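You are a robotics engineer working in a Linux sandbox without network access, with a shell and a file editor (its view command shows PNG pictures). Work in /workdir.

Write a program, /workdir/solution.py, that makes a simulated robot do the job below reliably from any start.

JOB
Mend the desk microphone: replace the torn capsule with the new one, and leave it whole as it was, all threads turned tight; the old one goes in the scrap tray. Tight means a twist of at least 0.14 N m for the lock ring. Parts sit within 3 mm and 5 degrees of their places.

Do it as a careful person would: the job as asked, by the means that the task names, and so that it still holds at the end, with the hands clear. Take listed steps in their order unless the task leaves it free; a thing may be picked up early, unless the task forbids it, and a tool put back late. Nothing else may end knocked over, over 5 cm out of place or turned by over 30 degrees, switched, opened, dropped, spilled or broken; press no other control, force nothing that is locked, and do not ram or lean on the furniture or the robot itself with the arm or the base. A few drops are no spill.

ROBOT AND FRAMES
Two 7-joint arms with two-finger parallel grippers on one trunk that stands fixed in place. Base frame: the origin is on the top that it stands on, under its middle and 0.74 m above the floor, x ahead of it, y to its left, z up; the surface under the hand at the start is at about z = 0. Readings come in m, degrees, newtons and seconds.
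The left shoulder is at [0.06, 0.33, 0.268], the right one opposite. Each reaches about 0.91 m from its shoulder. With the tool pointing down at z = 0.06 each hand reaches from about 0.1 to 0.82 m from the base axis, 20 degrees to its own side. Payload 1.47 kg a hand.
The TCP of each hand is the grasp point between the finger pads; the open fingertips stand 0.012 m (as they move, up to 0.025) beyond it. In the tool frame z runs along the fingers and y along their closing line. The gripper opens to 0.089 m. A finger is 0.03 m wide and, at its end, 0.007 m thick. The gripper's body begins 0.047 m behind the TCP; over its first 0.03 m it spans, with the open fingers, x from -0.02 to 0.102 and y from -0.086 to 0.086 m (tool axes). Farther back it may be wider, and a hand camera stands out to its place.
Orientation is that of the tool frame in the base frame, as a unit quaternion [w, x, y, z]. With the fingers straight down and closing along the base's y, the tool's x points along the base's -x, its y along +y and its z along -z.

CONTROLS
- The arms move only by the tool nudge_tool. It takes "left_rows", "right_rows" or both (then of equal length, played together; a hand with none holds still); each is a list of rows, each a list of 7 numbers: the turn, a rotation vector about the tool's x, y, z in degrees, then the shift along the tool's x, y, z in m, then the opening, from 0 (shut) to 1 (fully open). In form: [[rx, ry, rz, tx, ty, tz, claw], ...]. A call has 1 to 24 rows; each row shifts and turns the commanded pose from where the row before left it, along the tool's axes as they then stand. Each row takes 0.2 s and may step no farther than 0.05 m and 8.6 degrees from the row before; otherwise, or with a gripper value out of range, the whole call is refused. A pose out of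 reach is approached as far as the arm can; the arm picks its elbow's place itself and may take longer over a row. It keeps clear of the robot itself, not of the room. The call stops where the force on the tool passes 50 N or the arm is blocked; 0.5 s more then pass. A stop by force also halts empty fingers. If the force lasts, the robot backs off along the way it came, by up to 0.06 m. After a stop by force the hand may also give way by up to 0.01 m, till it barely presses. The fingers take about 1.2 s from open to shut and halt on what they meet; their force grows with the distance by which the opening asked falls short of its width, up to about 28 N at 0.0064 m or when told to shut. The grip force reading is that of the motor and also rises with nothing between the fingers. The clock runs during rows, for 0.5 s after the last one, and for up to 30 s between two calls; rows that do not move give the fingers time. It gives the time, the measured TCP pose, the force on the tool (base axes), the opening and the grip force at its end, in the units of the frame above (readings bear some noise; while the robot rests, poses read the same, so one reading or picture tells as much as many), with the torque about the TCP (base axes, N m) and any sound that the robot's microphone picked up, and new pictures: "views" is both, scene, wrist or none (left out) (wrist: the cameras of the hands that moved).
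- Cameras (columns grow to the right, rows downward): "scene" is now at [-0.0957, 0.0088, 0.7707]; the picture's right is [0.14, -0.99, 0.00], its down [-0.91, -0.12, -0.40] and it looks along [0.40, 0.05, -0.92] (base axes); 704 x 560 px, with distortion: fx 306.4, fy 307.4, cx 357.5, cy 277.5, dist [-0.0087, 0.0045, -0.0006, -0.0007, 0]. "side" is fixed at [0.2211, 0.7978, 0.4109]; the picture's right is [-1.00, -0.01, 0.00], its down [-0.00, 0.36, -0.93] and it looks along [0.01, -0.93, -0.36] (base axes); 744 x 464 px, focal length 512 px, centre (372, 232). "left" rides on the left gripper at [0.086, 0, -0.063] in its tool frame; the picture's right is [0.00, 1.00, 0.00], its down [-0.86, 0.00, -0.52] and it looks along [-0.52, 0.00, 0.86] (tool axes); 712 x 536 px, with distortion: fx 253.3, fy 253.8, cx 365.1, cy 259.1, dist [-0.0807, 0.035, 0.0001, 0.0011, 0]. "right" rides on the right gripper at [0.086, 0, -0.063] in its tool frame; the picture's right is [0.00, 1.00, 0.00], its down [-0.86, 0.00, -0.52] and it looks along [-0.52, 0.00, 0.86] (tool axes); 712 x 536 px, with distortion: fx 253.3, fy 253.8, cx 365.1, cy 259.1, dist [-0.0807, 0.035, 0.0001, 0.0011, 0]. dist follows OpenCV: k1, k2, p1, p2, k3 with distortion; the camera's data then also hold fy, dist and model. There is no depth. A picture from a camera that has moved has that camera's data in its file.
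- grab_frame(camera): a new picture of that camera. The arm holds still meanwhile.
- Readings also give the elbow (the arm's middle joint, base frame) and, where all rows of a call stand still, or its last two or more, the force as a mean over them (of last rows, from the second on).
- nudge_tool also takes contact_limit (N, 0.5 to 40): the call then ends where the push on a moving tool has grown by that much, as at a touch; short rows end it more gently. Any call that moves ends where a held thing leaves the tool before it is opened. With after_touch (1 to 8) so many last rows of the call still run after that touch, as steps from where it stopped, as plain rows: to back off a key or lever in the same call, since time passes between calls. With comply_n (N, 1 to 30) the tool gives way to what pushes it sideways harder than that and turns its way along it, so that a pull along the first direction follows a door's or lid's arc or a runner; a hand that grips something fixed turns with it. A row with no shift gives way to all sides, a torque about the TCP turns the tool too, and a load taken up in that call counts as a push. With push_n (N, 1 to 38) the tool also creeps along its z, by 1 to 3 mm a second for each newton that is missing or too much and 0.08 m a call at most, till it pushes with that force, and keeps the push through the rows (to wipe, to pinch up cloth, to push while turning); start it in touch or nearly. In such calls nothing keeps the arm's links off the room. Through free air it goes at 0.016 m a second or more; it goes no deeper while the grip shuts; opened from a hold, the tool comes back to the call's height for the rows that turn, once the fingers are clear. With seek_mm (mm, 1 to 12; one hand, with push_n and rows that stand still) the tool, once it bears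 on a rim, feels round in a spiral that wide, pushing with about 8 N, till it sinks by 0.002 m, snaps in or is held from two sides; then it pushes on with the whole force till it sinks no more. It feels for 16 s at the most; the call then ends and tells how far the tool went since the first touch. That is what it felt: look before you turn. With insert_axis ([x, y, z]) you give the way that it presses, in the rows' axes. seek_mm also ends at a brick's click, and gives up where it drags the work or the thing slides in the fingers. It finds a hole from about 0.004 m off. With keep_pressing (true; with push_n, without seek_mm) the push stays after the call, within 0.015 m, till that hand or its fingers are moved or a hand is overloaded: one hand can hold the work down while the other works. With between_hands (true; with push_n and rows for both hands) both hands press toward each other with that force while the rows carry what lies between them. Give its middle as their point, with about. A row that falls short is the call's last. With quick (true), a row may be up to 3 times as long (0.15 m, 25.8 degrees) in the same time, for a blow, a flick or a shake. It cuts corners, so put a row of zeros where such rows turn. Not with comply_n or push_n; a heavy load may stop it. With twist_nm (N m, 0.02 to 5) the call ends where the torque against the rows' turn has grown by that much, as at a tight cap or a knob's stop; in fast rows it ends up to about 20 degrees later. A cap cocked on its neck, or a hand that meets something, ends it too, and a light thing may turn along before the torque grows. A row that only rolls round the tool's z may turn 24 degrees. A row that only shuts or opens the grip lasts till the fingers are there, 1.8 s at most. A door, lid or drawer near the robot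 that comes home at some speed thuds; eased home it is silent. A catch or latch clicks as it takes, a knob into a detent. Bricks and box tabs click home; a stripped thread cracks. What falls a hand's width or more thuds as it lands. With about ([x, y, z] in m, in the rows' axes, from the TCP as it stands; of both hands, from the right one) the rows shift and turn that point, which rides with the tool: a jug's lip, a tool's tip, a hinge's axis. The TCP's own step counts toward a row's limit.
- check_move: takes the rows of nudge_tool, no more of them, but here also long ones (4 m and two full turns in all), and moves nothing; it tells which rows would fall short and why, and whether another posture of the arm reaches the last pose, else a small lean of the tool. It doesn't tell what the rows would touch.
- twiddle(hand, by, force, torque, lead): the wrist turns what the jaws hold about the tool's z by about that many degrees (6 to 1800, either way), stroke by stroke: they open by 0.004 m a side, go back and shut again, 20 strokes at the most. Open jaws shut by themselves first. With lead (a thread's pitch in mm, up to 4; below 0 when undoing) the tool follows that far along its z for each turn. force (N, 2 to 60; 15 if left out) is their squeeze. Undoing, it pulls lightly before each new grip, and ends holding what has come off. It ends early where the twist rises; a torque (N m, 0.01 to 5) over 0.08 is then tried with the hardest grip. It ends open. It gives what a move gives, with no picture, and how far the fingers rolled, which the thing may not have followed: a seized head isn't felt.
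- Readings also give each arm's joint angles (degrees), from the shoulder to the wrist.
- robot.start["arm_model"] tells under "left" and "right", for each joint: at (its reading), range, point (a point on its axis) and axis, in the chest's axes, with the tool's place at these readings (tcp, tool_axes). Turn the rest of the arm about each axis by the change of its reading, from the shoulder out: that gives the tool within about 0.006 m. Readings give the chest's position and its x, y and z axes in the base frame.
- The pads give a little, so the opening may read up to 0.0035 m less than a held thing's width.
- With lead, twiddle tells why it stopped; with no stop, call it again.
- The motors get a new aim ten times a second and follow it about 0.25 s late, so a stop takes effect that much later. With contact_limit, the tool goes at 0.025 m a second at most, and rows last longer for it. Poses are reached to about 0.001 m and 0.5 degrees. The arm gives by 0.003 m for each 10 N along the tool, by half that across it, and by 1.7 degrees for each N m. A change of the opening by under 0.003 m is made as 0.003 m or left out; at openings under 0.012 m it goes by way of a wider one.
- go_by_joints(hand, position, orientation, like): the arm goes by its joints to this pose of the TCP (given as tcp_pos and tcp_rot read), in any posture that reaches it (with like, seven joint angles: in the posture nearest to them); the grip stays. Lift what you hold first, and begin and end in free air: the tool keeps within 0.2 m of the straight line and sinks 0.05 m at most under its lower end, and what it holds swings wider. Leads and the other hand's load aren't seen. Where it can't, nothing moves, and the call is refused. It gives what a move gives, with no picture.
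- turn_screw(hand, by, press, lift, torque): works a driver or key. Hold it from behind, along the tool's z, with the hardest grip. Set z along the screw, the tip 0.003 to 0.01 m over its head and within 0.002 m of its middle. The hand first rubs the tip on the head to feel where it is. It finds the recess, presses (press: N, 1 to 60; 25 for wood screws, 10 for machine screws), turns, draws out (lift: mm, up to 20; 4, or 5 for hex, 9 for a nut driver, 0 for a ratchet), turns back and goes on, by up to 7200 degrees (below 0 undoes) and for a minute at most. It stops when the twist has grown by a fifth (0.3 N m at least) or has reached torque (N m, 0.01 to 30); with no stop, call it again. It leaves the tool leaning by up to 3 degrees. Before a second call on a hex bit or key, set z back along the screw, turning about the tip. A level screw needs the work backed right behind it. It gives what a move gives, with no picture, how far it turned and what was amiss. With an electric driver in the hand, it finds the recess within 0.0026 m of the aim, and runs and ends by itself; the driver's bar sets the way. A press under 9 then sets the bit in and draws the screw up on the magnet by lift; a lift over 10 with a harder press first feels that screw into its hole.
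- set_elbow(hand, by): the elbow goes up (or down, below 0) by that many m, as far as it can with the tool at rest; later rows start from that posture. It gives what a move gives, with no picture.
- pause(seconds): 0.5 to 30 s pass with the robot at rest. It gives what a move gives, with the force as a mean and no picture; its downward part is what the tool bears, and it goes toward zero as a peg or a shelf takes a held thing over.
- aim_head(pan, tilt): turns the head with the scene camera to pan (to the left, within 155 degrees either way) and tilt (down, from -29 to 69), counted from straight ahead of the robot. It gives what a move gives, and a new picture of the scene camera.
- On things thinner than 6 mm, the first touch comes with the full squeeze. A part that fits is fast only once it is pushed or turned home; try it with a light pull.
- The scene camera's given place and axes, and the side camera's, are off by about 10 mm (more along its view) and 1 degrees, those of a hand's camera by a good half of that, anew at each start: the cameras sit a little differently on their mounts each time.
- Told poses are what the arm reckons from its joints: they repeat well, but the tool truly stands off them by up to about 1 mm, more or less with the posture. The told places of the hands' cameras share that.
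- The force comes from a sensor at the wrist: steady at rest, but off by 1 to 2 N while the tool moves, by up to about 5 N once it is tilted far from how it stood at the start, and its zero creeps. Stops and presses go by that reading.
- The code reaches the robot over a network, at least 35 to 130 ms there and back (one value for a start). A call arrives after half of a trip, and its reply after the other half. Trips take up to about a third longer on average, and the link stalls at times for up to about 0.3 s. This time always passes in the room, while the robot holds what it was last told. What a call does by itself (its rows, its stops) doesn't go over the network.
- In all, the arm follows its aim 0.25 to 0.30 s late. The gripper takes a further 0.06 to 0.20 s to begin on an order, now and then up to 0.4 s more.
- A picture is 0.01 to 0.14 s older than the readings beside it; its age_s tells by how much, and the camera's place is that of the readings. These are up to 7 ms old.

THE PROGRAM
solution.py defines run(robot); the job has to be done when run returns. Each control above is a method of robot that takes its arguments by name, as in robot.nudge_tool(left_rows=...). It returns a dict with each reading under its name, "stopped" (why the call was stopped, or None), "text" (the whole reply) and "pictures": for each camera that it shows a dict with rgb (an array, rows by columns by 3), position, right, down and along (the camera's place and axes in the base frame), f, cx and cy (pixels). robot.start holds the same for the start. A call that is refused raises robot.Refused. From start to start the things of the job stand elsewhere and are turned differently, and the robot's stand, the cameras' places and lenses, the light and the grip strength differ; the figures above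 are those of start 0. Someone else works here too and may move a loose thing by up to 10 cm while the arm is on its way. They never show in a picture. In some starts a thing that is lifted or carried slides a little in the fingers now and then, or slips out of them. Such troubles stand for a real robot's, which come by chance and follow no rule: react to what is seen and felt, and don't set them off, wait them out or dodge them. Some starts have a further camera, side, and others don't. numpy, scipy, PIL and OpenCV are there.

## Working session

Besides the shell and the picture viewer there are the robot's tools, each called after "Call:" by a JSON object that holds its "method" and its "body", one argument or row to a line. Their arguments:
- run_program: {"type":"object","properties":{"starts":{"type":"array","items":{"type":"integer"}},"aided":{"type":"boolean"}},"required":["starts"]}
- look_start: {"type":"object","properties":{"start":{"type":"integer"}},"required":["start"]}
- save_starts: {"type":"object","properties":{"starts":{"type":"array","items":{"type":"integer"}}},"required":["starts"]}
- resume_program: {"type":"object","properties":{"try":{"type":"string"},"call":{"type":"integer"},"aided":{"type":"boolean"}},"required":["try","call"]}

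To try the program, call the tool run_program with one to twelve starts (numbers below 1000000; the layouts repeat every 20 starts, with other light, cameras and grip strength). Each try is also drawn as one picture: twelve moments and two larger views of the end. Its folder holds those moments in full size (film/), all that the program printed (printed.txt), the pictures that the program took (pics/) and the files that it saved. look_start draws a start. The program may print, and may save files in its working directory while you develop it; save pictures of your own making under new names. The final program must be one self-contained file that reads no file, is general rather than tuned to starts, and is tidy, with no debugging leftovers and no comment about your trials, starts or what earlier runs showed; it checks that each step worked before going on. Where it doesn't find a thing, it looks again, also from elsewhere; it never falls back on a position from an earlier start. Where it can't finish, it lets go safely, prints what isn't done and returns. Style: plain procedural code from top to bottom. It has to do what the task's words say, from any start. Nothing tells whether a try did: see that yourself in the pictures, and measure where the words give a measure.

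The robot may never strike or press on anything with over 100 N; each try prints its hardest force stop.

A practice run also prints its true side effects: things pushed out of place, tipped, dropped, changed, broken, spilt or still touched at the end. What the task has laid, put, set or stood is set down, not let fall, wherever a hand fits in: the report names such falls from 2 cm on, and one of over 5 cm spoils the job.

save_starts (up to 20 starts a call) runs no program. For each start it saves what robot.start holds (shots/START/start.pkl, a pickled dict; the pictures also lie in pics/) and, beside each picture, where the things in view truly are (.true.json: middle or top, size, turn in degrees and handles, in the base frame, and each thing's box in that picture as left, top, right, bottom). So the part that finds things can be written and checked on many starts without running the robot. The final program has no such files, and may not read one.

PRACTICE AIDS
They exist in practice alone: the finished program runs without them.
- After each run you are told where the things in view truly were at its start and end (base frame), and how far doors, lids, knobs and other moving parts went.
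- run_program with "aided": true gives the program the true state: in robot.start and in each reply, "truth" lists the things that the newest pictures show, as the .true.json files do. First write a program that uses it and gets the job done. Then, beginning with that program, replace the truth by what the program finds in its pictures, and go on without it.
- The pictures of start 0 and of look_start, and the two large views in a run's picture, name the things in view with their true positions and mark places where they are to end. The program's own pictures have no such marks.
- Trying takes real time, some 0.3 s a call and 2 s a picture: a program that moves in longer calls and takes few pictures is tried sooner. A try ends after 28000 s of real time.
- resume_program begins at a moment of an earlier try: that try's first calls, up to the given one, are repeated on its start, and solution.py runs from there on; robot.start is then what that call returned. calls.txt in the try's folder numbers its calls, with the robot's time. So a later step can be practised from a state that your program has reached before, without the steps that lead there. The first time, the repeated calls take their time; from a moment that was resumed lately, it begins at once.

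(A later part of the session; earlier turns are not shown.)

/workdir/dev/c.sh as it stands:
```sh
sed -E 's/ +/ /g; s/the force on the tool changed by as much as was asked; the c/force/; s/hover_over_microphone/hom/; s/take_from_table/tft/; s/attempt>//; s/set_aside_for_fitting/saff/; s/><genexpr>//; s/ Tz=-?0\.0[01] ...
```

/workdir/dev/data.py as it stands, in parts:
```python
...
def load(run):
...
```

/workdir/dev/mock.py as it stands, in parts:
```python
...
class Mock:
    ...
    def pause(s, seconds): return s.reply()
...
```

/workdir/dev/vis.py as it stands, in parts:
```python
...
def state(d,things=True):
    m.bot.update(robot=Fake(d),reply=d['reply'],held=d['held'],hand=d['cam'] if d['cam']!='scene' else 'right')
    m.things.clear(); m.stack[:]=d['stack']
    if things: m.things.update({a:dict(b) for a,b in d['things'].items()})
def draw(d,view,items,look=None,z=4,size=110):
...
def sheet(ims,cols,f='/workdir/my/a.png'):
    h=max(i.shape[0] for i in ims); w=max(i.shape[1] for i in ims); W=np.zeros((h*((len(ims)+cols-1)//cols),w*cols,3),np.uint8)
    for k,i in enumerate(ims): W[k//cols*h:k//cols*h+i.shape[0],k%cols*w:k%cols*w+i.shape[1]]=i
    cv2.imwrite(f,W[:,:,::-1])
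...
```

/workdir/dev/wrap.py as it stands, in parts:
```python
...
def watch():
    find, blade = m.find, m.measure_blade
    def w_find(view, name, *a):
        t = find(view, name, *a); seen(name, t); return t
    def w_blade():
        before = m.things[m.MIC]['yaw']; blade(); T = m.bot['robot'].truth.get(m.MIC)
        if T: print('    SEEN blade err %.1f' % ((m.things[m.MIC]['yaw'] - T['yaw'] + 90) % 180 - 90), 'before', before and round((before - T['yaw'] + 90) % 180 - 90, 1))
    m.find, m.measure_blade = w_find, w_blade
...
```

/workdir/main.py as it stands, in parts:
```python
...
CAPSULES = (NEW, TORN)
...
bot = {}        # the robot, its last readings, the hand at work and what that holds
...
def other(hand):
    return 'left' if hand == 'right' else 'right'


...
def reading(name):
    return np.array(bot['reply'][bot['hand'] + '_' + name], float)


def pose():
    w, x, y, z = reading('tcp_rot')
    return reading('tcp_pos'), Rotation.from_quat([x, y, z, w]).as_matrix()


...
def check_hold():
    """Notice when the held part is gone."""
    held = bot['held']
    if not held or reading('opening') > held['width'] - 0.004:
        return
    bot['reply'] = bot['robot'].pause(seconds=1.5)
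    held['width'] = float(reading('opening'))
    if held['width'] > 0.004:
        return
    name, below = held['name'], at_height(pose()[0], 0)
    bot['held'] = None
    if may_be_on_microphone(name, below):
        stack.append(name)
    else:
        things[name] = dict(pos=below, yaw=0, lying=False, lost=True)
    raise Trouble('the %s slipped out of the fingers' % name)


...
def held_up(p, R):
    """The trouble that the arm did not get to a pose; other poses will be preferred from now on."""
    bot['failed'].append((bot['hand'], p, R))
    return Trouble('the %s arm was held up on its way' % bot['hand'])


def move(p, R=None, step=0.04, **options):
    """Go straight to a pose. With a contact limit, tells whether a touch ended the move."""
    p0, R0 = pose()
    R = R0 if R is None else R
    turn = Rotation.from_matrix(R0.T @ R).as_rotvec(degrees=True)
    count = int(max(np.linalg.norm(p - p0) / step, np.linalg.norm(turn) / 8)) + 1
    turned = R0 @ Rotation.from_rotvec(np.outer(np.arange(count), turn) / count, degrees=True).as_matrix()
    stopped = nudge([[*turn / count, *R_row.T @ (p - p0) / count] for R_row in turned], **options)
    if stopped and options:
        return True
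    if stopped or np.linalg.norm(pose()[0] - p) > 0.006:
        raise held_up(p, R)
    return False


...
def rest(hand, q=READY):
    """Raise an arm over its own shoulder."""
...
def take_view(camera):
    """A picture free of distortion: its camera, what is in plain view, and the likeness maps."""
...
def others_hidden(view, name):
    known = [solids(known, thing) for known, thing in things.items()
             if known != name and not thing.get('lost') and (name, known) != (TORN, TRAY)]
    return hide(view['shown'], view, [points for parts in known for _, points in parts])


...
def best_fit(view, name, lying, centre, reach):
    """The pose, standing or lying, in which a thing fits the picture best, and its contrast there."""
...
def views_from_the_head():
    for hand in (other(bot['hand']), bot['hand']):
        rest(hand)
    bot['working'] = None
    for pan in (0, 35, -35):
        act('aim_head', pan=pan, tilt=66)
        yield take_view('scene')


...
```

```bash
cd /workdir && f() { n=$(grep -n -m1 "$2" runs/036_start$1/log.txt | cut -d: -f1); echo "=== $1"; sed -n "$((n-$3)),$((n+$4))p" runs/036_start$1/log.txt | sh dev/c.sh 175; }; f 59 "Could not" 8 8; f 62 "Could not" 5 0; f 66 "Could not" 8 5; f 66 "is caught" 9 0
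```

```text
=== 59
21 [34] r fly_over>travel>swing p=[ 0.0753 -0.1314 0.2151] y=-94 op=0.058 
 SEEN new capsule err -0.6 0.8 yaw -1.8 lying score 0.62 truth [0.078, -0.129, 0.007] tilt 92
23 [36] r tft>travel>swing p=[ 0.0778 -0.1322 0.1 ] y=-91 op=0.058 
24 [37] r prepare>make_ready>tft>move p=[ 0.0776 -0.1319 0.0572] y=-91 op=0.058 
25 [39] r prepare>make_ready>tft>move contact_limit=4 p=[ 0.0766 -0.1308 0.03 ] y=-91 op=0.058 
26 [40] r make_ready>tft>close_on>jaws p=[ 0.0767 -0.1308 0.03 ] y=-91 op=0.0377 
27 [42] r prepare>make_ready>tft>move p=[ 0.0773 -0.1327 0.0794] y=-91 op=0.0047 STOP the held thing left the tool; the commanded pose is now the 
28 [44] r make_ready>tft>move>check_hold seconds=1.5 p=[ 0.0773 -0.1327 0.0793] y=-91 op=0.0 
Could not stand the new capsule up yet: the new capsule slipped out of the fingers.
29 [45] r draw_back>jaws p=[ 0.0773 -0.1328 0.0792] y=-91 op=0.02 
30 [46] r draw_back>rise>move p=[ 0.0776 -0.1327 0.2151] y=-91 op=0.02 
31 [48] r fly_over>travel>swing p=[ 0.0778 -0.1331 0.3002] y=-95 op=0.02 
 SEEN new capsule err -0.8 -0.7 yaw -1.6 lying score 0.68 truth [0.083, -0.136, 0.007] tilt 92
33 [49] r fly_over>travel>swing p=[ 0.0774 -0.1374 0.2148] y=-95 op=0.02 
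 SEEN new capsule err -0.9 0.1 yaw -1.8 lying score 0.63 truth [0.083, -0.136, 0.007] tilt 92
35 [52] r prepare>make_ready>tft>jaws p=[ 0.0775 -0.1375 0.215 ] y=-95 op=0.058 
36 [52] r fly_over>travel>swing p=[ 0.0773 -0.1365 0.2149] y=-95 op=0.058 
=== 62
33 [49] l fly_over>travel>swing p=[ 0.1863 -0.0009 0.2146] y=-130 op=0.0888 
 SEEN microphone body err -1.6 -4.4 yaw 0.0 score 0.28 truth [0.182, -0.002, 0.053] tilt 0
35 [51] l prepare>make_ready>tft>jaws p=[ 0.1861 -0.0009 0.2146] y=-130 op=0.0481 
36 [54] l tft>travel>swing p=[ 0.2233 -0.2923 0.0925] y=133 op=0.0481 
 SEEN new capsule err 1.0 -1.0 yaw -0.6 lying score 0.55 truth [0.234, -0.296, 0.007] tilt 92
Could not stand the new capsule up yet: the new capsule is not where it was.
=== 66
20 [30] r prepare>make_ready>tft>jaws p=[ 0.1615 -0.0449 0.2149] y=12 op=0.058 
21 [33] r fly_over>travel>swing p=[ 0.2141 -0.1729 0.215 ] y=-134 op=0.058 
 SEEN new capsule err -0.1 1.0 yaw -1.0 lying score 0.61 truth [0.216, -0.173, 0.007] tilt 92
23 [35] r tft>travel>swing p=[ 0.2127 -0.1736 0.0994] y=-157 Tz=-0.04 op=0.058 
24 [36] r prepare>make_ready>tft>move p=[ 0.2129 -0.1735 0.0577] y=-157 F=[0.4, -1.4, 0.2] Tz=-0.09 op=0.058 
25 [37] r prepare>make_ready>tft>move contact_limit=4 p=[ 0.2124 -0.1731 0.0294] y=-157 Tz=-0.05 op=0.058 
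26 [39] r make_ready>tft>close_on>jaws p=[ 0.2125 -0.1733 0.0294] y=-157 F=[0.0, -1.0, 0.3] Tz=-0.06 op=0.0 
27 [41] r make_ready>tft>close_on>jaws p=[ 0.2125 -0.1733 0.0293] y=-157 F=[0.4, -1.1, 0.7] Tz=-0.06 op=0.0576 
Could not stand the new capsule up yet: the fingers did not close on the new capsule.
28 [42] r draw_back>jaws p=[ 0.2125 -0.1733 0.0293] y=-157 F=[0.1, -1.1, 0.4] Tz=-0.07 op=0.0776 
29 [44] r draw_back>rise>move p=[ 0.2122 -0.1729 0.2153] y=-157 Tz=-0.04 op=0.0776 
30 [45] r fly_over>travel>swing p=[ 0.2136 -0.1675 0.2994] y=-133 op=0.0776 
 SEEN new capsule err 0.5 0.1 yaw -0.7 lying score 0.65 truth [0.254, -0.229, 0.007] tilt 92
32 [46] r fly_over>travel>swing p=[ 0.2527 -0.2239 0.2147] y=-151 op=0.0776 
=== 66
101 [154] r remove>take_off>unscrew>ring_holds p=[ 0.1604 -0.0418 0.1093] y=-19 F=[0.9, -2.2, -3.2] op=0.0569 
102 [157] r take_off>unscrew>grip_ring>jaws p=[ 0.1602 -0.0419 0.1081] y=-19 op=0.0769 
103 [160] r take_off>unscrew>grip_ring>roll p=[ 0.1601 -0.0409 0.1107] y=101 op=0.0769 
104 [161] r take_off>unscrew>grip_ring>move p=[ 0.1599 -0.0415 0.1084] y=101 Tz=0.02 op=0.0769 
105 [163] r grip_ring>close_on_microphone>close_on>jaws p=[ 0.16 -0.0414 0.1086] y=101 op=0.056 
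106 [166] r take_off>unscrew>turn_ring>roll p=[ 0.1602 -0.0415 0.1093] y=-19 op=0.056 
107 [167] r remove>take_off>unscrew>ring_holds p=[ 0.16 -0.0411 0.1131] y=-19 op=0.056 
108 [169] r remove>take_off>move contact_limit=10 p=[ 0.1606 -0.041 0.1371] y=-19 op=0.0439 STOP the held thing left the tool; the commanded pose is now the 
109 [171] r remove>take_off>move>check_hold seconds=1.5 p=[ 0.1604 -0.041 0.1371] y=-19 op=0.0439 
Could not unscrew the lock ring yet: the lock ring is caught on the microphone.
```

```bash
cd /workdir && f() { n=$(grep -n "$2" runs/036_start$1/log.txt | sed -n "${5:-1}p" | cut -d: -f1); echo "=== $1"; sed -n "$((n-$3)),$((n+$4))p" runs/036_start$1/log.txt | sh dev/c.sh 200; }; f 64 "held up" 3 0;  f 64 "held up" 4 0 2; f 67 "cannot be raised" 4 0; f 67 "did not close" 6 4; python3 - <<'E'
import sys; sys.path.insert(0,'dev'); import data
for run,n in (('036_start66','new capsule'),('031_start46','new capsule'),('036_start62','new capsule')):
    last=None
    for d in data.load('runs/'+run)[:16]:
        t=d['T'].get(n)
        if t and (t['centre'],t['yaw'])!=last: last=(t['centre'],t['yaw']); print(run,d['call'],last,t['tilt'])
last=None
for d in data.load('runs/036_start66'):
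    t=d['T'].get('microphone body')
    if t and (t['centre'],t['yaw'])!=last: last=(t['centre'],t['yaw']); print(d['call'],last)
E
```

```text
=== 64
154 [247] l put_down>travel>swing p=[ 0.2219 -0.0176 0.2333] y=115 op=0.0367 
155 [248] l put_down>travel>swing p=[ 0.3204 -0.059 0.0952] y=124 op=0.0367 
156 [249] l draw_back>set_aside>put_down>move p=[ 0.3212 -0.0631 0.0622] y=123 F=[-0.2, 0.0, 10.4] Tz=0.02 op=0.0367 
Could not take off the pop screen yet: the left arm was held up on its way.
=== 64
243 [374] l fit>put_on>move contact_limit=2 p=[ 0.1999 -0.1367 0.1834] y=107 op=0.0437 STOP force 
244 [395] l fit>put_on>feel_way_in push_n=7 seek_mm=4 p=[ 0.1998 -0.1387 0.1307] y=107 F=[5.7, -13.0, 2.7] Tz=-0.02 op=0.0437 
245 [397] l fit>put_on>jaws p=[ 0.1998 -0.1386 0.1306] y=107 op=0.0636 
246 [398] l fit>is_seated>move p=[ 0.1963 -0.1316 0.1894] y=107 op=0.0636 
Could not put the grille back yet: the left arm was held up on its way.
=== 67
272 [443] r rest>swing>swing>swing p=[ 0.3203 -0.14 0.6513] y=-144 F=[0.2, 1.0, -0.1] Tz=-0.03 op=0.0 
273 REFUSED go_by_joints search>views_of_the_table>views_from_the_head>rest>swing>swing>swing it found no way there; nothing moved from [ 36.4 -13.8 -0.2 59.3 0. 115.7 0.2] to [ 25. -15. 0. 64. 0. 131
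274 [444] r swing>swing>swing>swing p=[ 0.3118 -0.1816 0.623 ] y=-149 op=0.0 
275 REFUSED go_by_joints search>views_of_the_table>views_from_the_head>rest>swing>swing>swing>swing it found no way there; nothing moved from [ 34.2 -14.5 -2.5 61.8 -0.5 123.2 1. ] to [ 25. -15. 0. 64
Could not put the grille back yet: the right arm cannot be raised.
=== 67
62 [95] l tft>travel>swing p=[ 0.2011 -0.2021 0.1062] y=101 op=0.0479 
63 [96] l tft>travel>swing p=[ 0.1813 -0.1649 0.0976] y=100 Tz=0.04 op=0.0479 
64 [98] l prepare>make_ready>tft>move p=[ 0.1817 -0.165 0.0559] y=100 op=0.0479 
65 [99] l prepare>make_ready>tft>move contact_limit=4 p=[ 0.1822 -0.1645 0.0286] y=100 Tz=0.07 op=0.0479 
66 [101] l make_ready>tft>close_on>jaws p=[ 0.1819 -0.1645 0.0286] y=100 Tz=0.08 op=0.0 
67 [102] l make_ready>tft>close_on>jaws p=[ 0.1819 -0.1645 0.0285] y=100 Tz=0.06 op=0.0479 
Could not stand the new capsule up yet: the fingers did not close on the new capsule.
68 [103] l draw_back>jaws p=[ 0.1819 -0.1645 0.0285] y=99 Tz=0.05 op=0.068 
69 [105] l draw_back>rise>move p=[ 0.1833 -0.1639 0.2147] y=100 op=0.068 
70 [109] l rest>travel>swing p=[0.2946 0.2209 0.601 ] y=155 op=0.068 
71 [111] l fly_over>travel>swing p=[ 0.1844 -0.1762 0.3 ] y=104 op=0.068 
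036_start66 5 ([0.216, -0.173, 0.007], -156.0) 92
036_start66 31 ([0.254, -0.229, 0.007], -160.0) 92
036_start66 51 ([0.415, 0.118, 0.007], -129.0) 92
036_start66 66 ([0.38, 0.122, 0.019], 15.0) 0
031_start46 5 ([0.216, -0.173, 0.007], -156.0) 92
031_start46 31 ([0.28, -0.18, 0.007], -166.0) 92
031_start46 54 ([0.384, 0.116, 0.007], -136.0) 92
031_start46 72 ([0.38, 0.121, 0.019], 15.0) 0
036_start62 5 ([0.234, -0.296, 0.007], 43.0) 92
5 ([0.16, -0.041, 0.053], -61.0)
114 ([0.159, -0.044, 0.053], -48.0)
135 ([0.149, -0.04, 0.053], 109.0)
190 ([0.15, -0.04, 0.053], 108.0)
```

```bash
cd /workdir && python3 - <<'E'
s=open('main.py').read()
def rep(a,b,n=1):
    global s
    assert s.count(a)==n,(s.count(a),a)
    s=s.replace(a,b)
rep('''    """Notice when the held part is gone."""
    held = bot['held']
    if not held or reading('opening') > held['width'] - 0.004:
        return
    bot['reply'] = bot['robot'].pause(seconds=1.5)
    held['width'] = float(reading('opening'))
    if held['width'] > 0.004:
        return
    name, below''','''    """Notice when the held part is gone. A capsule may merely have turned in the fingers."""
    held, gone = bot['held'], 'left the tool' in str(bot['reply']['stopped'])
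    if not held or not gone and reading('opening') > held['width'] - 0.004:
        return
    if held['name'] in CAPSULES:
        bot['reply'] = bot['robot'].pause(seconds=1.5)
        held['width'] = float(reading('opening'))
        if held['width'] > 0.004:
            return
    name, below''')
rep('''def move(p, R=None, step=0.04, **options):''','''def move(p, R=None, step=0.04, tries=2, **options):''')
rep('''    if stopped or np.linalg.norm(pose()[0] - p) > 0.006:
        raise held_up(p, R)
    return False
''','''    if not stopped and np.linalg.norm(pose()[0] - p) < 0.004:
        return False
    if stopped or tries == 1:
        raise held_up(p, R)
    return move(p, R, step, tries - 1, **options)
''')
rep('''    for hand in (other(bot['hand']), bot['hand']):
        rest(hand)
    bot['working'] = None
''','''    for hand in (bot['hand'], other(bot['hand']), bot['hand']):
        rest(hand)
    bot['working'] = None
''')
open('main.py','w').write(s)
E
cat > solution.py <<'E'
import sys; sys.path.insert(0,'/workdir/dev'); import wrap
wrap.watch(); wrap.LINES = 4; wrap.m.pull_capsule = wrap.pull_capsule; run = wrap.run
E
python3 dev/mock.py 3 8
```

```text
3 The microphone is mended.
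END calls 265 clock 382 cpu 6
8 The microphone is mended.
END calls 339 clock 463 cpu 6
```

Call:
{"method": "run_program", "body": {
  "starts": [70,71,74,77,78,79,86,88,92,99,106,119],
  "aided": true
}}

```text
start 70: the program ran to its end; ended at 416 s after 265 calls; force stops 0; side effects: none; picture: runs/037_start70/film.png
truly, at the start (base frame, m): microphone body middle [0.135, -0.147, 0.053], turned -137.0 degrees; mesh grille middle [0.135, -0.147, 0.119], turned -137.0 degrees; new capsule middle [0.288, -0.053, 0.007], turned -36.0 degrees; lock ring middle [0.135, -0.147, 0.085], turned -137.0 degrees; scrap tray top [0.225, 0.23, 0.003], turned -90.0 degrees; microphone leaflet middle [0.46, 0.013, 0.133], turned -81.0 degrees; lint free wipes box middle [0.295, -0.63, 0.03], turned -81.0 degrees; scrap tray middle [0.225, 0.23, 0.013], turned -90.0 degrees
truly, at the end (base frame, m): microphone body middle [0.135, -0.147, 0.053], turned -137.0 degrees; mesh grille middle [0.135, -0.146, 0.119], turned -137.0 degrees; new capsule middle [0.135, -0.147, 0.117], turned -136.0 degrees; lock ring middle [0.135, -0.147, 0.085], turned -75.0 degrees; torn capsule middle [0.225, 0.23, 0.023], turned -61.0 degrees; scrap tray top [0.225, 0.23, 0.003], turned -90.0 degrees
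The microphone is mended.
END calls 265 clock 416 cpu 11

start 71: the program ran to its end; ended at 505 s after 312 calls; force stops 0; side effects: none; picture: runs/037_start71/film.png
truly, at the start (base frame, m): microphone body middle [0.361, -0.015, 0.053], turned -106.0 degrees; mesh grille middle [0.361, -0.015, 0.119], turned -106.0 degrees; new capsule middle [0.162, -0.083, 0.007], turned 33.0 degrees; lock ring middle [0.361, -0.015, 0.085], turned -106.0 degrees; scrap tray top [0.162, 0.051, 0.003], turned 18.0 degrees; microphone leaflet middle [0.591, 0.048, 0.133], turned -94.0 degrees; scrap tray middle [0.162, 0.051, 0.013], turned 18.0 degrees
truly, at the end (base frame, m): microphone body middle [0.361, -0.015, 0.053], turned -106.0 degrees; mesh grille middle [0.361, -0.016, 0.119], turned -104.0 degrees; new capsule middle [0.361, -0.015, 0.117], turned -106.0 degrees; lock ring middle [0.361, -0.015, 0.085], turned -71.0 degrees; torn capsule middle [0.163, 0.053, 0.023], turned -105.0 degrees; scrap tray top [0.162, 0.052, 0.003], turned 18.0 degrees
Could not stand the new capsule up yet: the fingers did not close on the new capsule.
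Could not screw the lock ring tight yet: the lock ring slipped out of the fingers.
The microphone is mended.
END calls 312 clock 505 cpu 14

start 74: the program ran to its end; ended at 459 s after 272 calls; force stops 0; side effects: none; picture: runs/037_start74/film.png
truly, at the start (base frame, m): microphone body middle [0.142, 0.117, 0.053], turned -60.0 degrees; mesh grille middle [0.142, 0.117, 0.119], turned -60.0 degrees; new capsule middle [0.381, -0.06, 0.007], turned 1.0 degrees; lock ring middle [0.142, 0.117, 0.085], turned -60.0 degrees; scrap tray top [0.225, 0.38, 0.003], turned -90.0 degrees; microphone leaflet middle [0.448, 0.246, 0.133], turned -108.0 degrees; silica gel box middle [0.295, 0.72, 0.03], turned -99.0 degrees; scrap tray middle [0.225, 0.38, 0.013], turned -90.0 degrees
truly, at the end (base frame, m): microphone body middle [0.142, 0.116, 0.053], turned -60.0 degrees; mesh grille middle [0.142, 0.116, 0.119], turned -52.0 degrees; new capsule middle [0.142, 0.116, 0.117], turned -60.0 degrees; lock ring middle [0.142, 0.116, 0.085], turned -28.0 degrees; torn capsule middle [0.229, 0.379, 0.023], turned -103.0 degrees; scrap tray top [0.226, 0.381, 0.003], turned -90.0 degrees
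Could not screw the lock ring tight yet: the fingers did not close on the lock ring.
The microphone is mended.
END calls 272 clock 459 cpu 11

start 77: the program ran to its end; ended at 442 s after 266 calls; force stops 0; side effects: none; picture: runs/037_start77/film.png
truly, at the start (base frame, m): microphone body middle [0.316, -0.034, 0.053], turned -40.0 degrees; mesh grille middle [0.316, -0.034, 0.119], turned -40.0 degrees; new capsule middle [0.17, 0.085, 0.007], turned 118.0 degrees; lock ring middle [0.316, -0.034, 0.085], turned -40.0 degrees; scrap tray top [0.275, 0.23, 0.003], turned -90.0 degrees; scrap tray middle [0.275, 0.23, 0.013], turned -90.0 degrees; microphone leaflet middle [0.61, 0.028, 0.133], turned -90.0 degrees
truly, at the end (base frame, m): microphone body middle [0.315, -0.035, 0.053], turned -38.0 degrees; mesh grille middle [0.315, -0.035, 0.119], turned 12.0 degrees; new capsule middle [0.315, -0.035, 0.117], turned -38.0 degrees; lock ring middle [0.315, -0.035, 0.085], turned -112.0 degrees; torn capsule middle [0.276, 0.23, 0.023], turned 69.0 degrees; scrap tray top [0.275, 0.231, 0.003], turned -90.0 degrees
Could not unscrew the lock ring yet: the lock ring slipped out of the fingers.
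The microphone is mended.
END calls 266 clock 442 cpu 11

start 78: the program ran to its end; ended at 480 s after 265 calls; force stops 0; side effects: none; picture: runs/037_start78/film.png
truly, at the start (base frame, m): microphone body middle [0.264, 0.057, 0.053], turned -118.0 degrees; mesh grille middle [0.264, 0.057, 0.119], turned -118.0 degrees; new capsule middle [0.294, -0.155, 0.007], turned -155.0 degrees; lock ring middle [0.264, 0.057, 0.085], turned -118.0 degrees; scrap tray top [0.225, 0.33, 0.003], turned -90.0 degrees; microphone leaflet middle [0.496, 0.124, 0.133], turned -92.0 degrees; scrap tray middle [0.225, 0.33, 0.013], turned -90.0 degrees; silica gel box middle [0.295, 0.67, 0.03], turned -99.0 degrees
truly, at the end (base frame, m): microphone body middle [0.264, 0.055, 0.053], turned -119.0 degrees; mesh grille middle [0.264, 0.055, 0.119], turned 174.0 degrees; new capsule middle [0.264, 0.055, 0.117], turned -119.0 degrees; lock ring middle [0.264, 0.055, 0.085], turned -130.0 degrees; torn capsule middle [0.226, 0.329, 0.023], turned -104.0 degrees; scrap tray top [0.225, 0.332, 0.003], turned -90.0 degrees
The microphone is mended.
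END calls 265 clock 480 cpu 11

start 79: the program ran to its end; ended at 457 s after 266 calls; force stops 0; side effects: none; picture: runs/037_start79/film.png
truly, at the start (base frame, m): microphone body middle [0.333, -0.053, 0.053], turned -79.0 degrees; mesh grille middle [0.333, -0.053, 0.119], turned -79.0 degrees; new capsule middle [0.078, -0.129, 0.007], turned -89.0 degrees; lock ring middle [0.333, -0.053, 0.085], turned -79.0 degrees; scrap tray top [0.225, 0.13, 0.003], turned -90.0 degrees; microphone leaflet middle [0.553, -0.093, 0.133], turned -93.0 degrees; scrap tray middle [0.225, 0.13, 0.013], turned -90.0 degrees
truly, at the end (base frame, m): microphone body middle [0.333, -0.054, 0.053], turned -79.0 degrees; mesh grille middle [0.332, -0.053, 0.119], turned 44.0 degrees; new capsule middle [0.333, -0.054, 0.117], turned 101.0 degrees; lock ring middle [0.333, -0.054, 0.085], turned -63.0 degrees; torn capsule middle [0.227, 0.13, 0.023], turned -110.0 degrees; scrap tray top [0.225, 0.13, 0.003], turned -90.0 degrees
The microphone is mended.
END calls 266 clock 457 cpu 13

start 86: the program ran to its end; ended at 422 s after 265 calls; force stops 0; side effects: none; picture: runs/037_start86/film.png
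truly, at the start (base frame, m): microphone body middle [0.16, -0.041, 0.053], turned -61.0 degrees; mesh grille middle [0.16, -0.041, 0.119], turned -61.0 degrees; new capsule middle [0.216, -0.173, 0.007], turned -156.0 degrees; lock ring middle [0.16, -0.041, 0.085], turned -61.0 degrees; scrap tray top [0.225, 0.18, 0.003], turned -90.0 degrees; microphone leaflet middle [0.488, -0.167, 0.133], turned -73.0 degrees; scrap tray middle [0.225, 0.18, 0.013], turned -90.0 degrees
truly, at the end (base frame, m): microphone body middle [0.161, -0.042, 0.053], turned -62.0 degrees; mesh grille middle [0.16, -0.043, 0.119], turned -61.0 degrees; new capsule middle [0.161, -0.042, 0.117], turned 119.0 degrees; lock ring middle [0.161, -0.042, 0.085], turned -1.0 degrees; torn capsule middle [0.226, 0.178, 0.023], turned -108.0 degrees; scrap tray top [0.226, 0.182, 0.003], turned -90.0 degrees
The microphone is mended.
END calls 265 clock 422 cpu 12

start 88: the program ran to its end; ended at 335 s after 241 calls; force stops 0; side effects: none; picture: runs/037_start88/film.png
truly, at the start (base frame, m): microphone body middle [0.074, 0.164, 0.053], turned -137.0 degrees; mesh grille middle [0.074, 0.164, 0.119], turned -137.0 degrees; new capsule middle [0.136, -0.003, 0.007], turned -58.0 degrees; lock ring middle [0.074, 0.164, 0.085], turned -137.0 degrees; scrap tray top [0.225, 0.43, 0.003], turned -90.0 degrees; microphone leaflet middle [0.471, 0.047, 0.133], turned -99.0 degrees; scrap tray middle [0.225, 0.43, 0.013], turned -90.0 degrees
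truly, at the end (base frame, m): microphone body middle [0.074, 0.164, 0.053], turned -137.0 degrees; pop screen middle [0.11, 0.03, 0.025], turned -103.0 degrees; mesh grille middle [0.29, 0.24, 0.033], turned -67.0 degrees; new capsule middle [0.199, 0.031, 0.019], turned -22.0 degrees; lock ring middle [0.23, 0.149, 0.008], turned -59.0 degrees; torn capsule middle [0.226, 0.428, 0.023], turned -72.0 degrees; scrap tray top [0.225, 0.432, 0.003], turned -90.0 degrees; scrap tray middle [0.225, 0.432, 0.013], turned -90.0 degrees; microphone leaflet middle [0.471, 0.047, 0.133], turned -99.0 degrees
Could not take the hand clear yet: the right arm was held up on its way.
Could not take the hand clear yet: the right arm was held up on its way.
Could not take the hand clear yet: the right arm was held up on its way.
END calls 241 clock 335 cpu 11

start 92: the program ran to its end; ended at 629 s after 409 calls; force stops 0; side effects: none; picture: runs/037_start92/film.png
truly, at the start (base frame, m): microphone body middle [0.052, 0.168, 0.053], turned -72.0 degrees; mesh grille middle [0.052, 0.168, 0.119], turned -72.0 degrees; new capsule middle [0.274, 0.077, 0.007], turned -116.0 degrees; lock ring middle [0.052, 0.168, 0.085], turned -72.0 degrees; scrap tray top [0.283, 0.194, 0.003], turned 67.0 degrees; microphone leaflet middle [0.501, 0.093, 0.133], turned -94.0 degrees; scrap tray middle [0.283, 0.194, 0.013], turned 67.0 degrees
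truly, at the end (base frame, m): microphone body middle [0.052, 0.167, 0.053], turned -71.0 degrees; mesh grille middle [0.052, 0.167, 0.119], turned -67.0 degrees; new capsule middle [0.052, 0.167, 0.117], turned 108.0 degrees; lock ring middle [0.052, 0.167, 0.085], turned -118.0 degrees; torn capsule middle [0.285, 0.194, 0.023], turned 67.0 degrees; scrap tray top [0.284, 0.195, 0.003], turned 67.0 degrees
The microphone is mended.
END calls 409 clock 629 cpu 11

start 99: the program ran to its end; ended at 473 s after 278 calls; force stops 0; side effects: none; picture: runs/037_start99/film.png
truly, at the start (base frame, m): microphone body middle [0.333, -0.053, 0.053], turned -79.0 degrees; mesh grille middle [0.333, -0.053, 0.119], turned -79.0 degrees; new capsule middle [0.078, -0.129, 0.007], turned -89.0 degrees; lock ring middle [0.333, -0.053, 0.085], turned -79.0 degrees; scrap tray top [0.225, 0.13, 0.003], turned -90.0 degrees; microphone leaflet middle [0.553, -0.093, 0.133], turned -93.0 degrees; scrap tray middle [0.225, 0.13, 0.013], turned -90.0 degrees
truly, at the end (base frame, m): microphone body middle [0.333, -0.054, 0.053], turned -84.0 degrees; mesh grille middle [0.333, -0.054, 0.119], turned -78.0 degrees; new capsule middle [0.333, -0.054, 0.117], turned -83.0 degrees; lock ring middle [0.333, -0.054, 0.085], turned -61.0 degrees; torn capsule middle [0.226, 0.128, 0.023], turned -110.0 degrees; scrap tray top [0.225, 0.13, 0.003], turned -90.0 degrees
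The microphone is mended.
END calls 278 clock 473 cpu 14

start 106: the program ran to its end; ended at 732 s after 498 calls; force stops 0; side effects: none; picture: runs/037_start106/film.png
truly, at the start (base frame, m): microphone body middle [0.16, -0.041, 0.053], turned -61.0 degrees; mesh grille middle [0.16, -0.041, 0.119], turned -61.0 degrees; new capsule middle [0.216, -0.173, 0.007], turned -156.0 degrees; lock ring middle [0.16, -0.041, 0.085], turned -61.0 degrees; scrap tray top [0.225, 0.18, 0.003], turned -90.0 degrees; microphone leaflet middle [0.488, -0.167, 0.133], turned -73.0 degrees; scrap tray middle [0.225, 0.18, 0.013], turned -90.0 degrees
truly, at the end (base frame, m): microphone body middle [0.16, -0.041, 0.053], turned -61.0 degrees; mesh grille middle [0.16, -0.041, 0.119], turned -61.0 degrees; new capsule middle [0.216, -0.173, 0.007], turned -156.0 degrees; lock ring middle [0.16, -0.041, 0.085], turned -61.0 degrees; scrap tray top [0.225, 0.18, 0.003], turned -90.0 degrees
UNSEEN microphone body None truth ([0.16, -0.041, 0.053], 0)
UNSEEN microphone body None truth ([0.16, -0.041, 0.053], 0)
UNSEEN microphone body None truth ([0.16, -0.041, 0.053], 0)
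END calls 498 clock 732 cpu 39

start 119: the program ran to its end; ended at 456 s after 263 calls; force stops 0; side effects: none; picture: runs/037_start119/film.png
truly, at the start (base frame, m): microphone body middle [0.333, -0.053, 0.053], turned -79.0 degrees; mesh grille middle [0.333, -0.053, 0.119], turned -79.0 degrees; new capsule middle [0.078, -0.129, 0.007], turned -89.0 degrees; lock ring middle [0.333, -0.053, 0.085], turned -79.0 degrees; scrap tray top [0.225, 0.13, 0.003], turned -90.0 degrees; scrap tray middle [0.225, 0.13, 0.013], turned -90.0 degrees; microphone leaflet middle [0.553, -0.093, 0.133], turned -93.0 degrees; silica gel box middle [0.295, 0.47, 0.03], turned -99.0 degrees
truly, at the end (base frame, m): microphone body middle [0.332, -0.054, 0.053], turned -79.0 degrees; mesh grille middle [0.331, -0.055, 0.119], turned -76.0 degrees; new capsule middle [0.332, -0.054, 0.117], turned 101.0 degrees; lock ring middle [0.332, -0.054, 0.085], turned -64.0 degrees; torn capsule middle [0.226, 0.127, 0.023], turned -110.0 degrees; scrap tray top [0.226, 0.131, 0.003], turned -90.0 degrees
The microphone is mended.
END calls 263 clock 456 cpu 13
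```

```bash
cd /workdir; f() { n=$(grep -n "$2" runs/037_start$1/log.txt | sed -n "${5:-1}p" | cut -d: -f1); echo "=== $1"; sed -n "$((n-$3)),$((n+$4))p" runs/037_start$1/log.txt | sh dev/c.sh ${6:-190}; }; f 71 "slipped" 3 0; f 77 "slipped" 2 0; f 74 "did not close" 8 0; f 88 "Could not" 7 5 1 260; head -12 runs/037_start106/log.txt | sh dev/c.sh
```

```text
=== 71
253 [402] r fit>tft>close_on>jaws p=[0.382 0.1206 0.0294] y=-126 op=0.0559 
254 [403] r fit>tft>move p=[0.382 0.1216 0.0801] y=-126 op=0.0559 
255 [403] r hom>travel>rise>move p=[0.3825 0.1209 0.0878] y=-126 op=0.0164 STOP the held thing left the tool; the commanded pose is now the 
Could not screw the lock ring tight yet: the lock ring slipped out of the fingers.
=== 77
76 [120] r remove>take_off>unscrew>ring_holds p=[ 0.3158 -0.0344 0.1137] y=-41 op=0.0562 
77 [122] r remove>take_off>move contact_limit=10 p=[ 0.3154 -0.0342 0.1601] y=-41 op=0.0441 STOP the held thing left the tool; the commanded pose is now the 
Could not unscrew the lock ring yet: the lock ring slipped out of the fingers.
=== 74
209 [347] r fit>tft>jaws p=[0.144 0.116 0.2146] y=-101 op=0.0768 
210 [349] r tft>travel>swing p=[ 0.1636 -0.0283 0.1433] y=-109 op=0.0768 
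211 [350] r tft>travel>swing p=[ 0.2298 -0.0001 0.0801] y=-117 op=0.0768 
 SEEN lock ring err 1.7 -0.1 yaw 0.0 score 0.30 truth [0.23, 0.0, 0.008] tilt 0
213 [351] r fit>tft>move p=[ 0.2323 -0.0001 0.0464] y=-117 op=0.0768 
214 [352] r fit>tft>move contact_limit=4 p=[ 0.2313 -0.0003 0.0304] y=-117 op=0.0768 
215 [354] r fit>tft>close_on>jaws p=[ 0.2312 -0.0004 0.0303] y=-117 op=0.0 
216 [356] r fit>tft>close_on>jaws p=[ 0.2312 -0.0004 0.0302] y=-117 op=0.0768 
Could not screw the lock ring tight yet: the fingers did not close on the lock ring.
=== 88
194 [291] r scrap>put_down>rise>move p=[0.2294 0.4151 0.1026] y=-72 Tz=-0.03 op=0.036 
195 [294] r fly_over>travel>swing p=[0.1999 0.3103 0.2143] y=167 op=0.036 
 SEEN scrap tray err 0.6 -2.3 yaw 1.2 score 0.64 truth [0.225, 0.432, 0.013] tilt 0
 SEEN torn capsule err 0.2 1.8 yaw -2.3 score 0.51 truth [0.226, 0.428, 0.023] tilt 0
198 [296] r fit>tft>jaws p=[0.1999 0.3105 0.2156] y=168 op=0.0479 
199 [298] r tft>travel>rise>move p=[0.1998 0.3107 0.2705] y=168 op=0.0479 SHORT
200 [299] r travel>rise>move>move p=[0.1997 0.3106 0.2703] y=168 op=0.0479 SHORT
Could not fit the new capsule yet: the right arm was held up on its way.
201 [300] r draw_back>jaws p=[0.1997 0.3106 0.2702] y=168 op=0.068 
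202 [301] r fit>tft>jaws p=[0.1997 0.3106 0.2702] y=168 op=0.0479 
203 [302] r tft>travel>rise>move p=[0.1997 0.3106 0.2702] y=168 op=0.0479 SHORT
204 [303] r travel>rise>move>move p=[0.1997 0.3106 0.2702] y=168 op=0.0479 SHORT
Could not fit the new capsule yet: the right arm was held up on its way.
1 [1] l begin>rise>move p=[0.3714 0.1238 0.4204] y=-0 op=0.0887 
2 [5] l begin>swing p=[0.295 0.221 0.6008] y=155 op=0.0887 
3 [6] r begin>rise>move p=[ 0.3418 -0.1891 0.4203] y=0 op=0.0887 
4 [10] r begin>swing p=[ 0.2941 -0.2203 0.6012] y=-155 op=0.0887 
5 [11] r survey>views_of_the_table>views_from_the_head pan=0 tilt=66 p=[ 0.2941 -0.2204 0.6011] y=-155 op=0.0887 
 SEEN microphone leaflet (array([ 0.3901, -0.1794, 0. ]), 287, False, 0.58) truth None
 SEEN microphone body err -6.3 13.8 yaw 0.0 score 0.35 truth [0.16, -0.041, 0.053] tilt 0
 SEEN scrap tray err -7.7 16.0 yaw 1.1 score 0.62 truth [0.225, 0.18, 0.003] tilt 0
 SEEN new capsule err -4.5 13.9 yaw -1.4 lying score 0.72 truth [0.216, -0.173, 0.007] tilt 92
7 [14] l use>take_over>rest>swing p=[ 0.194 -0.0385 0.8996] y=110 Tz=0.02 op=0.0887 
8 [17] r fly_over>travel>swing p=[ 0.1536 -0.0272 0.3001] y=133 op=0.0887 
 SEEN microphone body err 8.0 -8.3 yaw 0.0 score 0.23 truth [0.16, -0.041, 0.053] tilt 0
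```

View /workdir/runs/037_start106/film/02_66s.png

```text
The path /workdir/runs/037_start106/film/02_66s.png does not exist. Please provide a valid path.
```

```bash
cd /workdir && sed -n 12,26p runs/037_start106/log.txt | sh dev/c.sh; cat dev/vis.py; cat /tmp/c2.py | head -40
```

```text
 SEEN microphone body err 8.0 -8.3 yaw 0.0 score 0.23 truth [0.16, -0.041, 0.053] tilt 0
10 [18] r fly_over>travel>swing p=[ 0.1622 -0.0486 0.2155] y=133 op=0.0887 
 SEEN microphone body err 7.1 -7.7 yaw 0.0 score 0.24 truth [0.16, -0.041, 0.053] tilt 0
12 [22] r fly_over>travel>swing p=[ 0.1615 -0.0483 0.2148] y=-107 op=0.0887 
UNSEEN microphone body None truth ([0.16, -0.041, 0.053], 0)
Could not stand the new capsule up yet: the microphone is not to be seen.
14 [23] r draw_back>jaws p=[ 0.1614 -0.0483 0.2148] y=-107 op=0.0887 
15 [24] r fly_over>travel>swing p=[ 0.1622 -0.0477 0.2997] y=-110 op=0.0887 
 SEEN microphone body err 1.4 3.4 yaw 0.0 score 0.19 truth [0.16, -0.041, 0.053] tilt 0
17 [28] r fly_over>travel>swing p=[ 0.1619 -0.0378 0.3003] y=131 op=0.0887 
 SEEN microphone body err 6.6 -9.1 yaw 0.0 score 0.24 truth [0.16, -0.041, 0.053] tilt 0
19 [29] r fly_over>travel>swing p=[ 0.1617 -0.0488 0.2143] y=131 op=0.0887 
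 SEEN microphone body err 7.9 -7.4 yaw 0.0 score 0.24 truth [0.16, -0.041, 0.053] tilt 0
21 [32] r fly_over>travel>swing p=[ 0.1617 -0.0488 0.215 ] y=-109 op=0.0887 
UNSEEN microphone body None truth ([0.16, -0.041, 0.053], 0)
"""Offline harness: replay saved pictures through main's vision."""
import sys,glob,pickle,time; sys.path.insert(0,'/workdir/dev'); import data,layouts,wrap,numpy as np,cv2; m=layouts.m
class Fake:
    def __init__(s,d): s.d=d
    def grab_frame(s,camera): return {'pictures':{camera:s.d['pic']}}
_L={}
def layout(run):
    i=int(run.split('start')[-1])%20
    if i not in _L: _L[i]=layouts.truth(i)
    return _L[i]
layouts.setup(0); m.bot.update(mounts={},failed=[])
def state(d,things=True):
    m.bot.update(robot=Fake(d),reply=d['reply'],held=d['held'],hand=d['cam'] if d['cam']!='scene' else 'right')
    m.things.clear(); m.stack[:]=d['stack']
    if things: m.things.update({a:dict(b) for a,b in d['things'].items()})
def draw(d,view,items,look=None,z=4,size=110):
    p=d['pic']; K=np.array([[p['f'],0,p['cx']],[0,p['fy'],p['cy']],[0,0,1]])
    im=cv2.undistort(p['rgb'],K,np.array(p['dist']))
    if look: im=cv2.cvtColor((255*view[look]).astype(np.uint8),cv2.COLOR_GRAY2RGB)
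    im=(im*(.6+.4*view['shown'][...,None])).astype(np.uint8)
    o=np.zeros(2,int)
    if size:
        c=m.project(view,np.vstack([p for _,p in m.solids(*items[0])][-1]).mean(0)); o=np.clip((c-size/2).astype(int),0,np.array(im.shape[1::-1])-size); im=im[o[1]:o[1]+size,o[0]:o[0]+size]
    im=cv2.resize(im,None,fx=z,fy=z,interpolation=cv2.INTER_CUBIC)
    for n,t in items:
        for look,pts in m.solids(n,t): cv2.polylines(im,[((m.outline(view,pts)-o+.5)*z-.5).round().astype(np.int32)],True,(0,255,255) if look else (255,0,255),1)
    return im
def sheet(ims,cols,f='/workdir/my/a.png'):
    h=max(i.shape[0] for i in ims); w=max(i.shape[1] for i in ims); W=np.zeros((h*((len(ims)+cols-1)//cols),w*cols,3),np.uint8)
    for k,i in enumerate(ims): W[k//cols*h:k//cols*h+i.shape[0],k%cols*w:k%cols*w+i.shape[1]]=i
    cv2.imwrite(f,W[:,:,::-1])
def err(n,t,T):
    g=wrap.from_truth(n,T); per=180 if n in (m.TRAY,m.MIC) or n in m.CAPSULES and not g['lying'] else 360
    return 1000*(t['pos']-g['pos'])[:2], ((t['yaw'] or 0)-g['yaw']+per/2)%per-per/2, g.get('lying',False)==t.get('lying',False)
import sys; sys.path.insert(0,'dev'); from vis import *
from scipy.optimize import least_squares
def sight(d):
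    state(d); v=m.take_view(d['cam'])
    t=m.find(v,m.MIC,m.things[m.MIC]['pos'],0.12)
    ray=t['pos']-v['position']; ray/=np.linalg.norm(ray)
    v2=dict(v,shown=m.others_hidden(v,m.MIC))
    fits=[m.refine(v2,m.MIC,dict(t,pos=t['pos']+k*ray),0.002,0.2) for k in np.arange(-0.036,0.037,0.004)]
    t=max(fits,key=lambda t:m.contrast(v2,m.MIC,t,1.5)[1])
    t=m.refine(v2,m.MIC,t,0.0005,0.02,[(1,0,0),(0,1,0),3*ray])
    return v,t
def solve(S,sd=0.003):
    def misfit(x):
        out=[x[:3]/0.01,x[3:6]/0.004]
        for v,t in S:
            seen=v['axes']@(t['pos']-v['position'])
            w=m.remount(v,x[:6]); want=w['axes']@(np.r_[x[6:8],0]-w['position'])
            out.append((seen[:2]/seen[2]-want[:2]/want[2])*want[2]/0.0004)
            out.append([(seen[2]-want[2])/sd])
        return np.concatenate(out)
    r=least_squares(misfit,np.r_[np.zeros(6),S[0][1]['pos'][:2]],x_scale=0.01)
    return r.x,r.fun[6:].reshape(-1,3)
def calib(D,sd=0.003):
    m.bot['mounts']={}
    S=[sight(d) for d in D]
    return solve(S,sd)+(S,)
if __name__=='__main__':
  for r in sorted(glob.glob('runs/02[689]_*')):
    D=data.load(r); o=r[5:]
    x,res,S=calib(D[1:7])
    T=D[1]['T'][m.MIC]
    print(o,'rot',np.degrees(x[:3]).round(1),'sh',(1000*x[3:6]).round(1),'mic err',(1000*(x[6:]-T['centre'][:2])).round(1),'res lat %.2f %.2f'%(.4*np.abs(res[:,:2]).max(),.4*res[:,:2].std()),'z',np.array([1000*t['pos'][2] for v,t in S]).round(1))
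```

```bash
cd /workdir && python3 - <<'E'
import sys; sys.path.insert(0,'dev'); from vis import *
D=data.load('runs/037_start106'); ims=[]
for d in (D[2],D[3]):
    state(d); m.bot['mounts']=d['mounts']; v=m.take_view(d['cam']); v2=dict(v,shown=m.others_hidden(v,m.MIC))
    t,s=m.best_fit(v2,m.MIC,False,m.things[m.MIC]['pos'],.12); print(t,s)
    ims+= [draw(d,v2,[(m.MIC,t)],None,2,240),draw(d,v2,[(m.MIC,t)],'dark',2,240)]
sheet(ims,2)
E
cat runs/03[0-7]_*/log.txt | grep "SEEN microphone body err" | sed -E 's/.*score ([0-9.]+).*/\1/' | sort -n | awk '{a[NR]=$1} END{print NR, a[1],a[int(NR*.01)],a[int(NR*.05)],a[int(NR*.5)],a[NR]}'
```

```text
{'pos': array([ 0.168 , -0.0493,  0.    ]), 'yaw': np.float64(0.0), 'lying': False} (np.float64(54.24711318454346), np.float64(0.23033184175234547))
{'pos': array([ 0.1671, -0.0487,  0.    ]), 'yaw': np.float64(0.0), 'lying': False} (np.float64(67.3124542566323), np.float64(0.23805088336355362))
801 0.18 0.19 0.23 0.31 0.48
```

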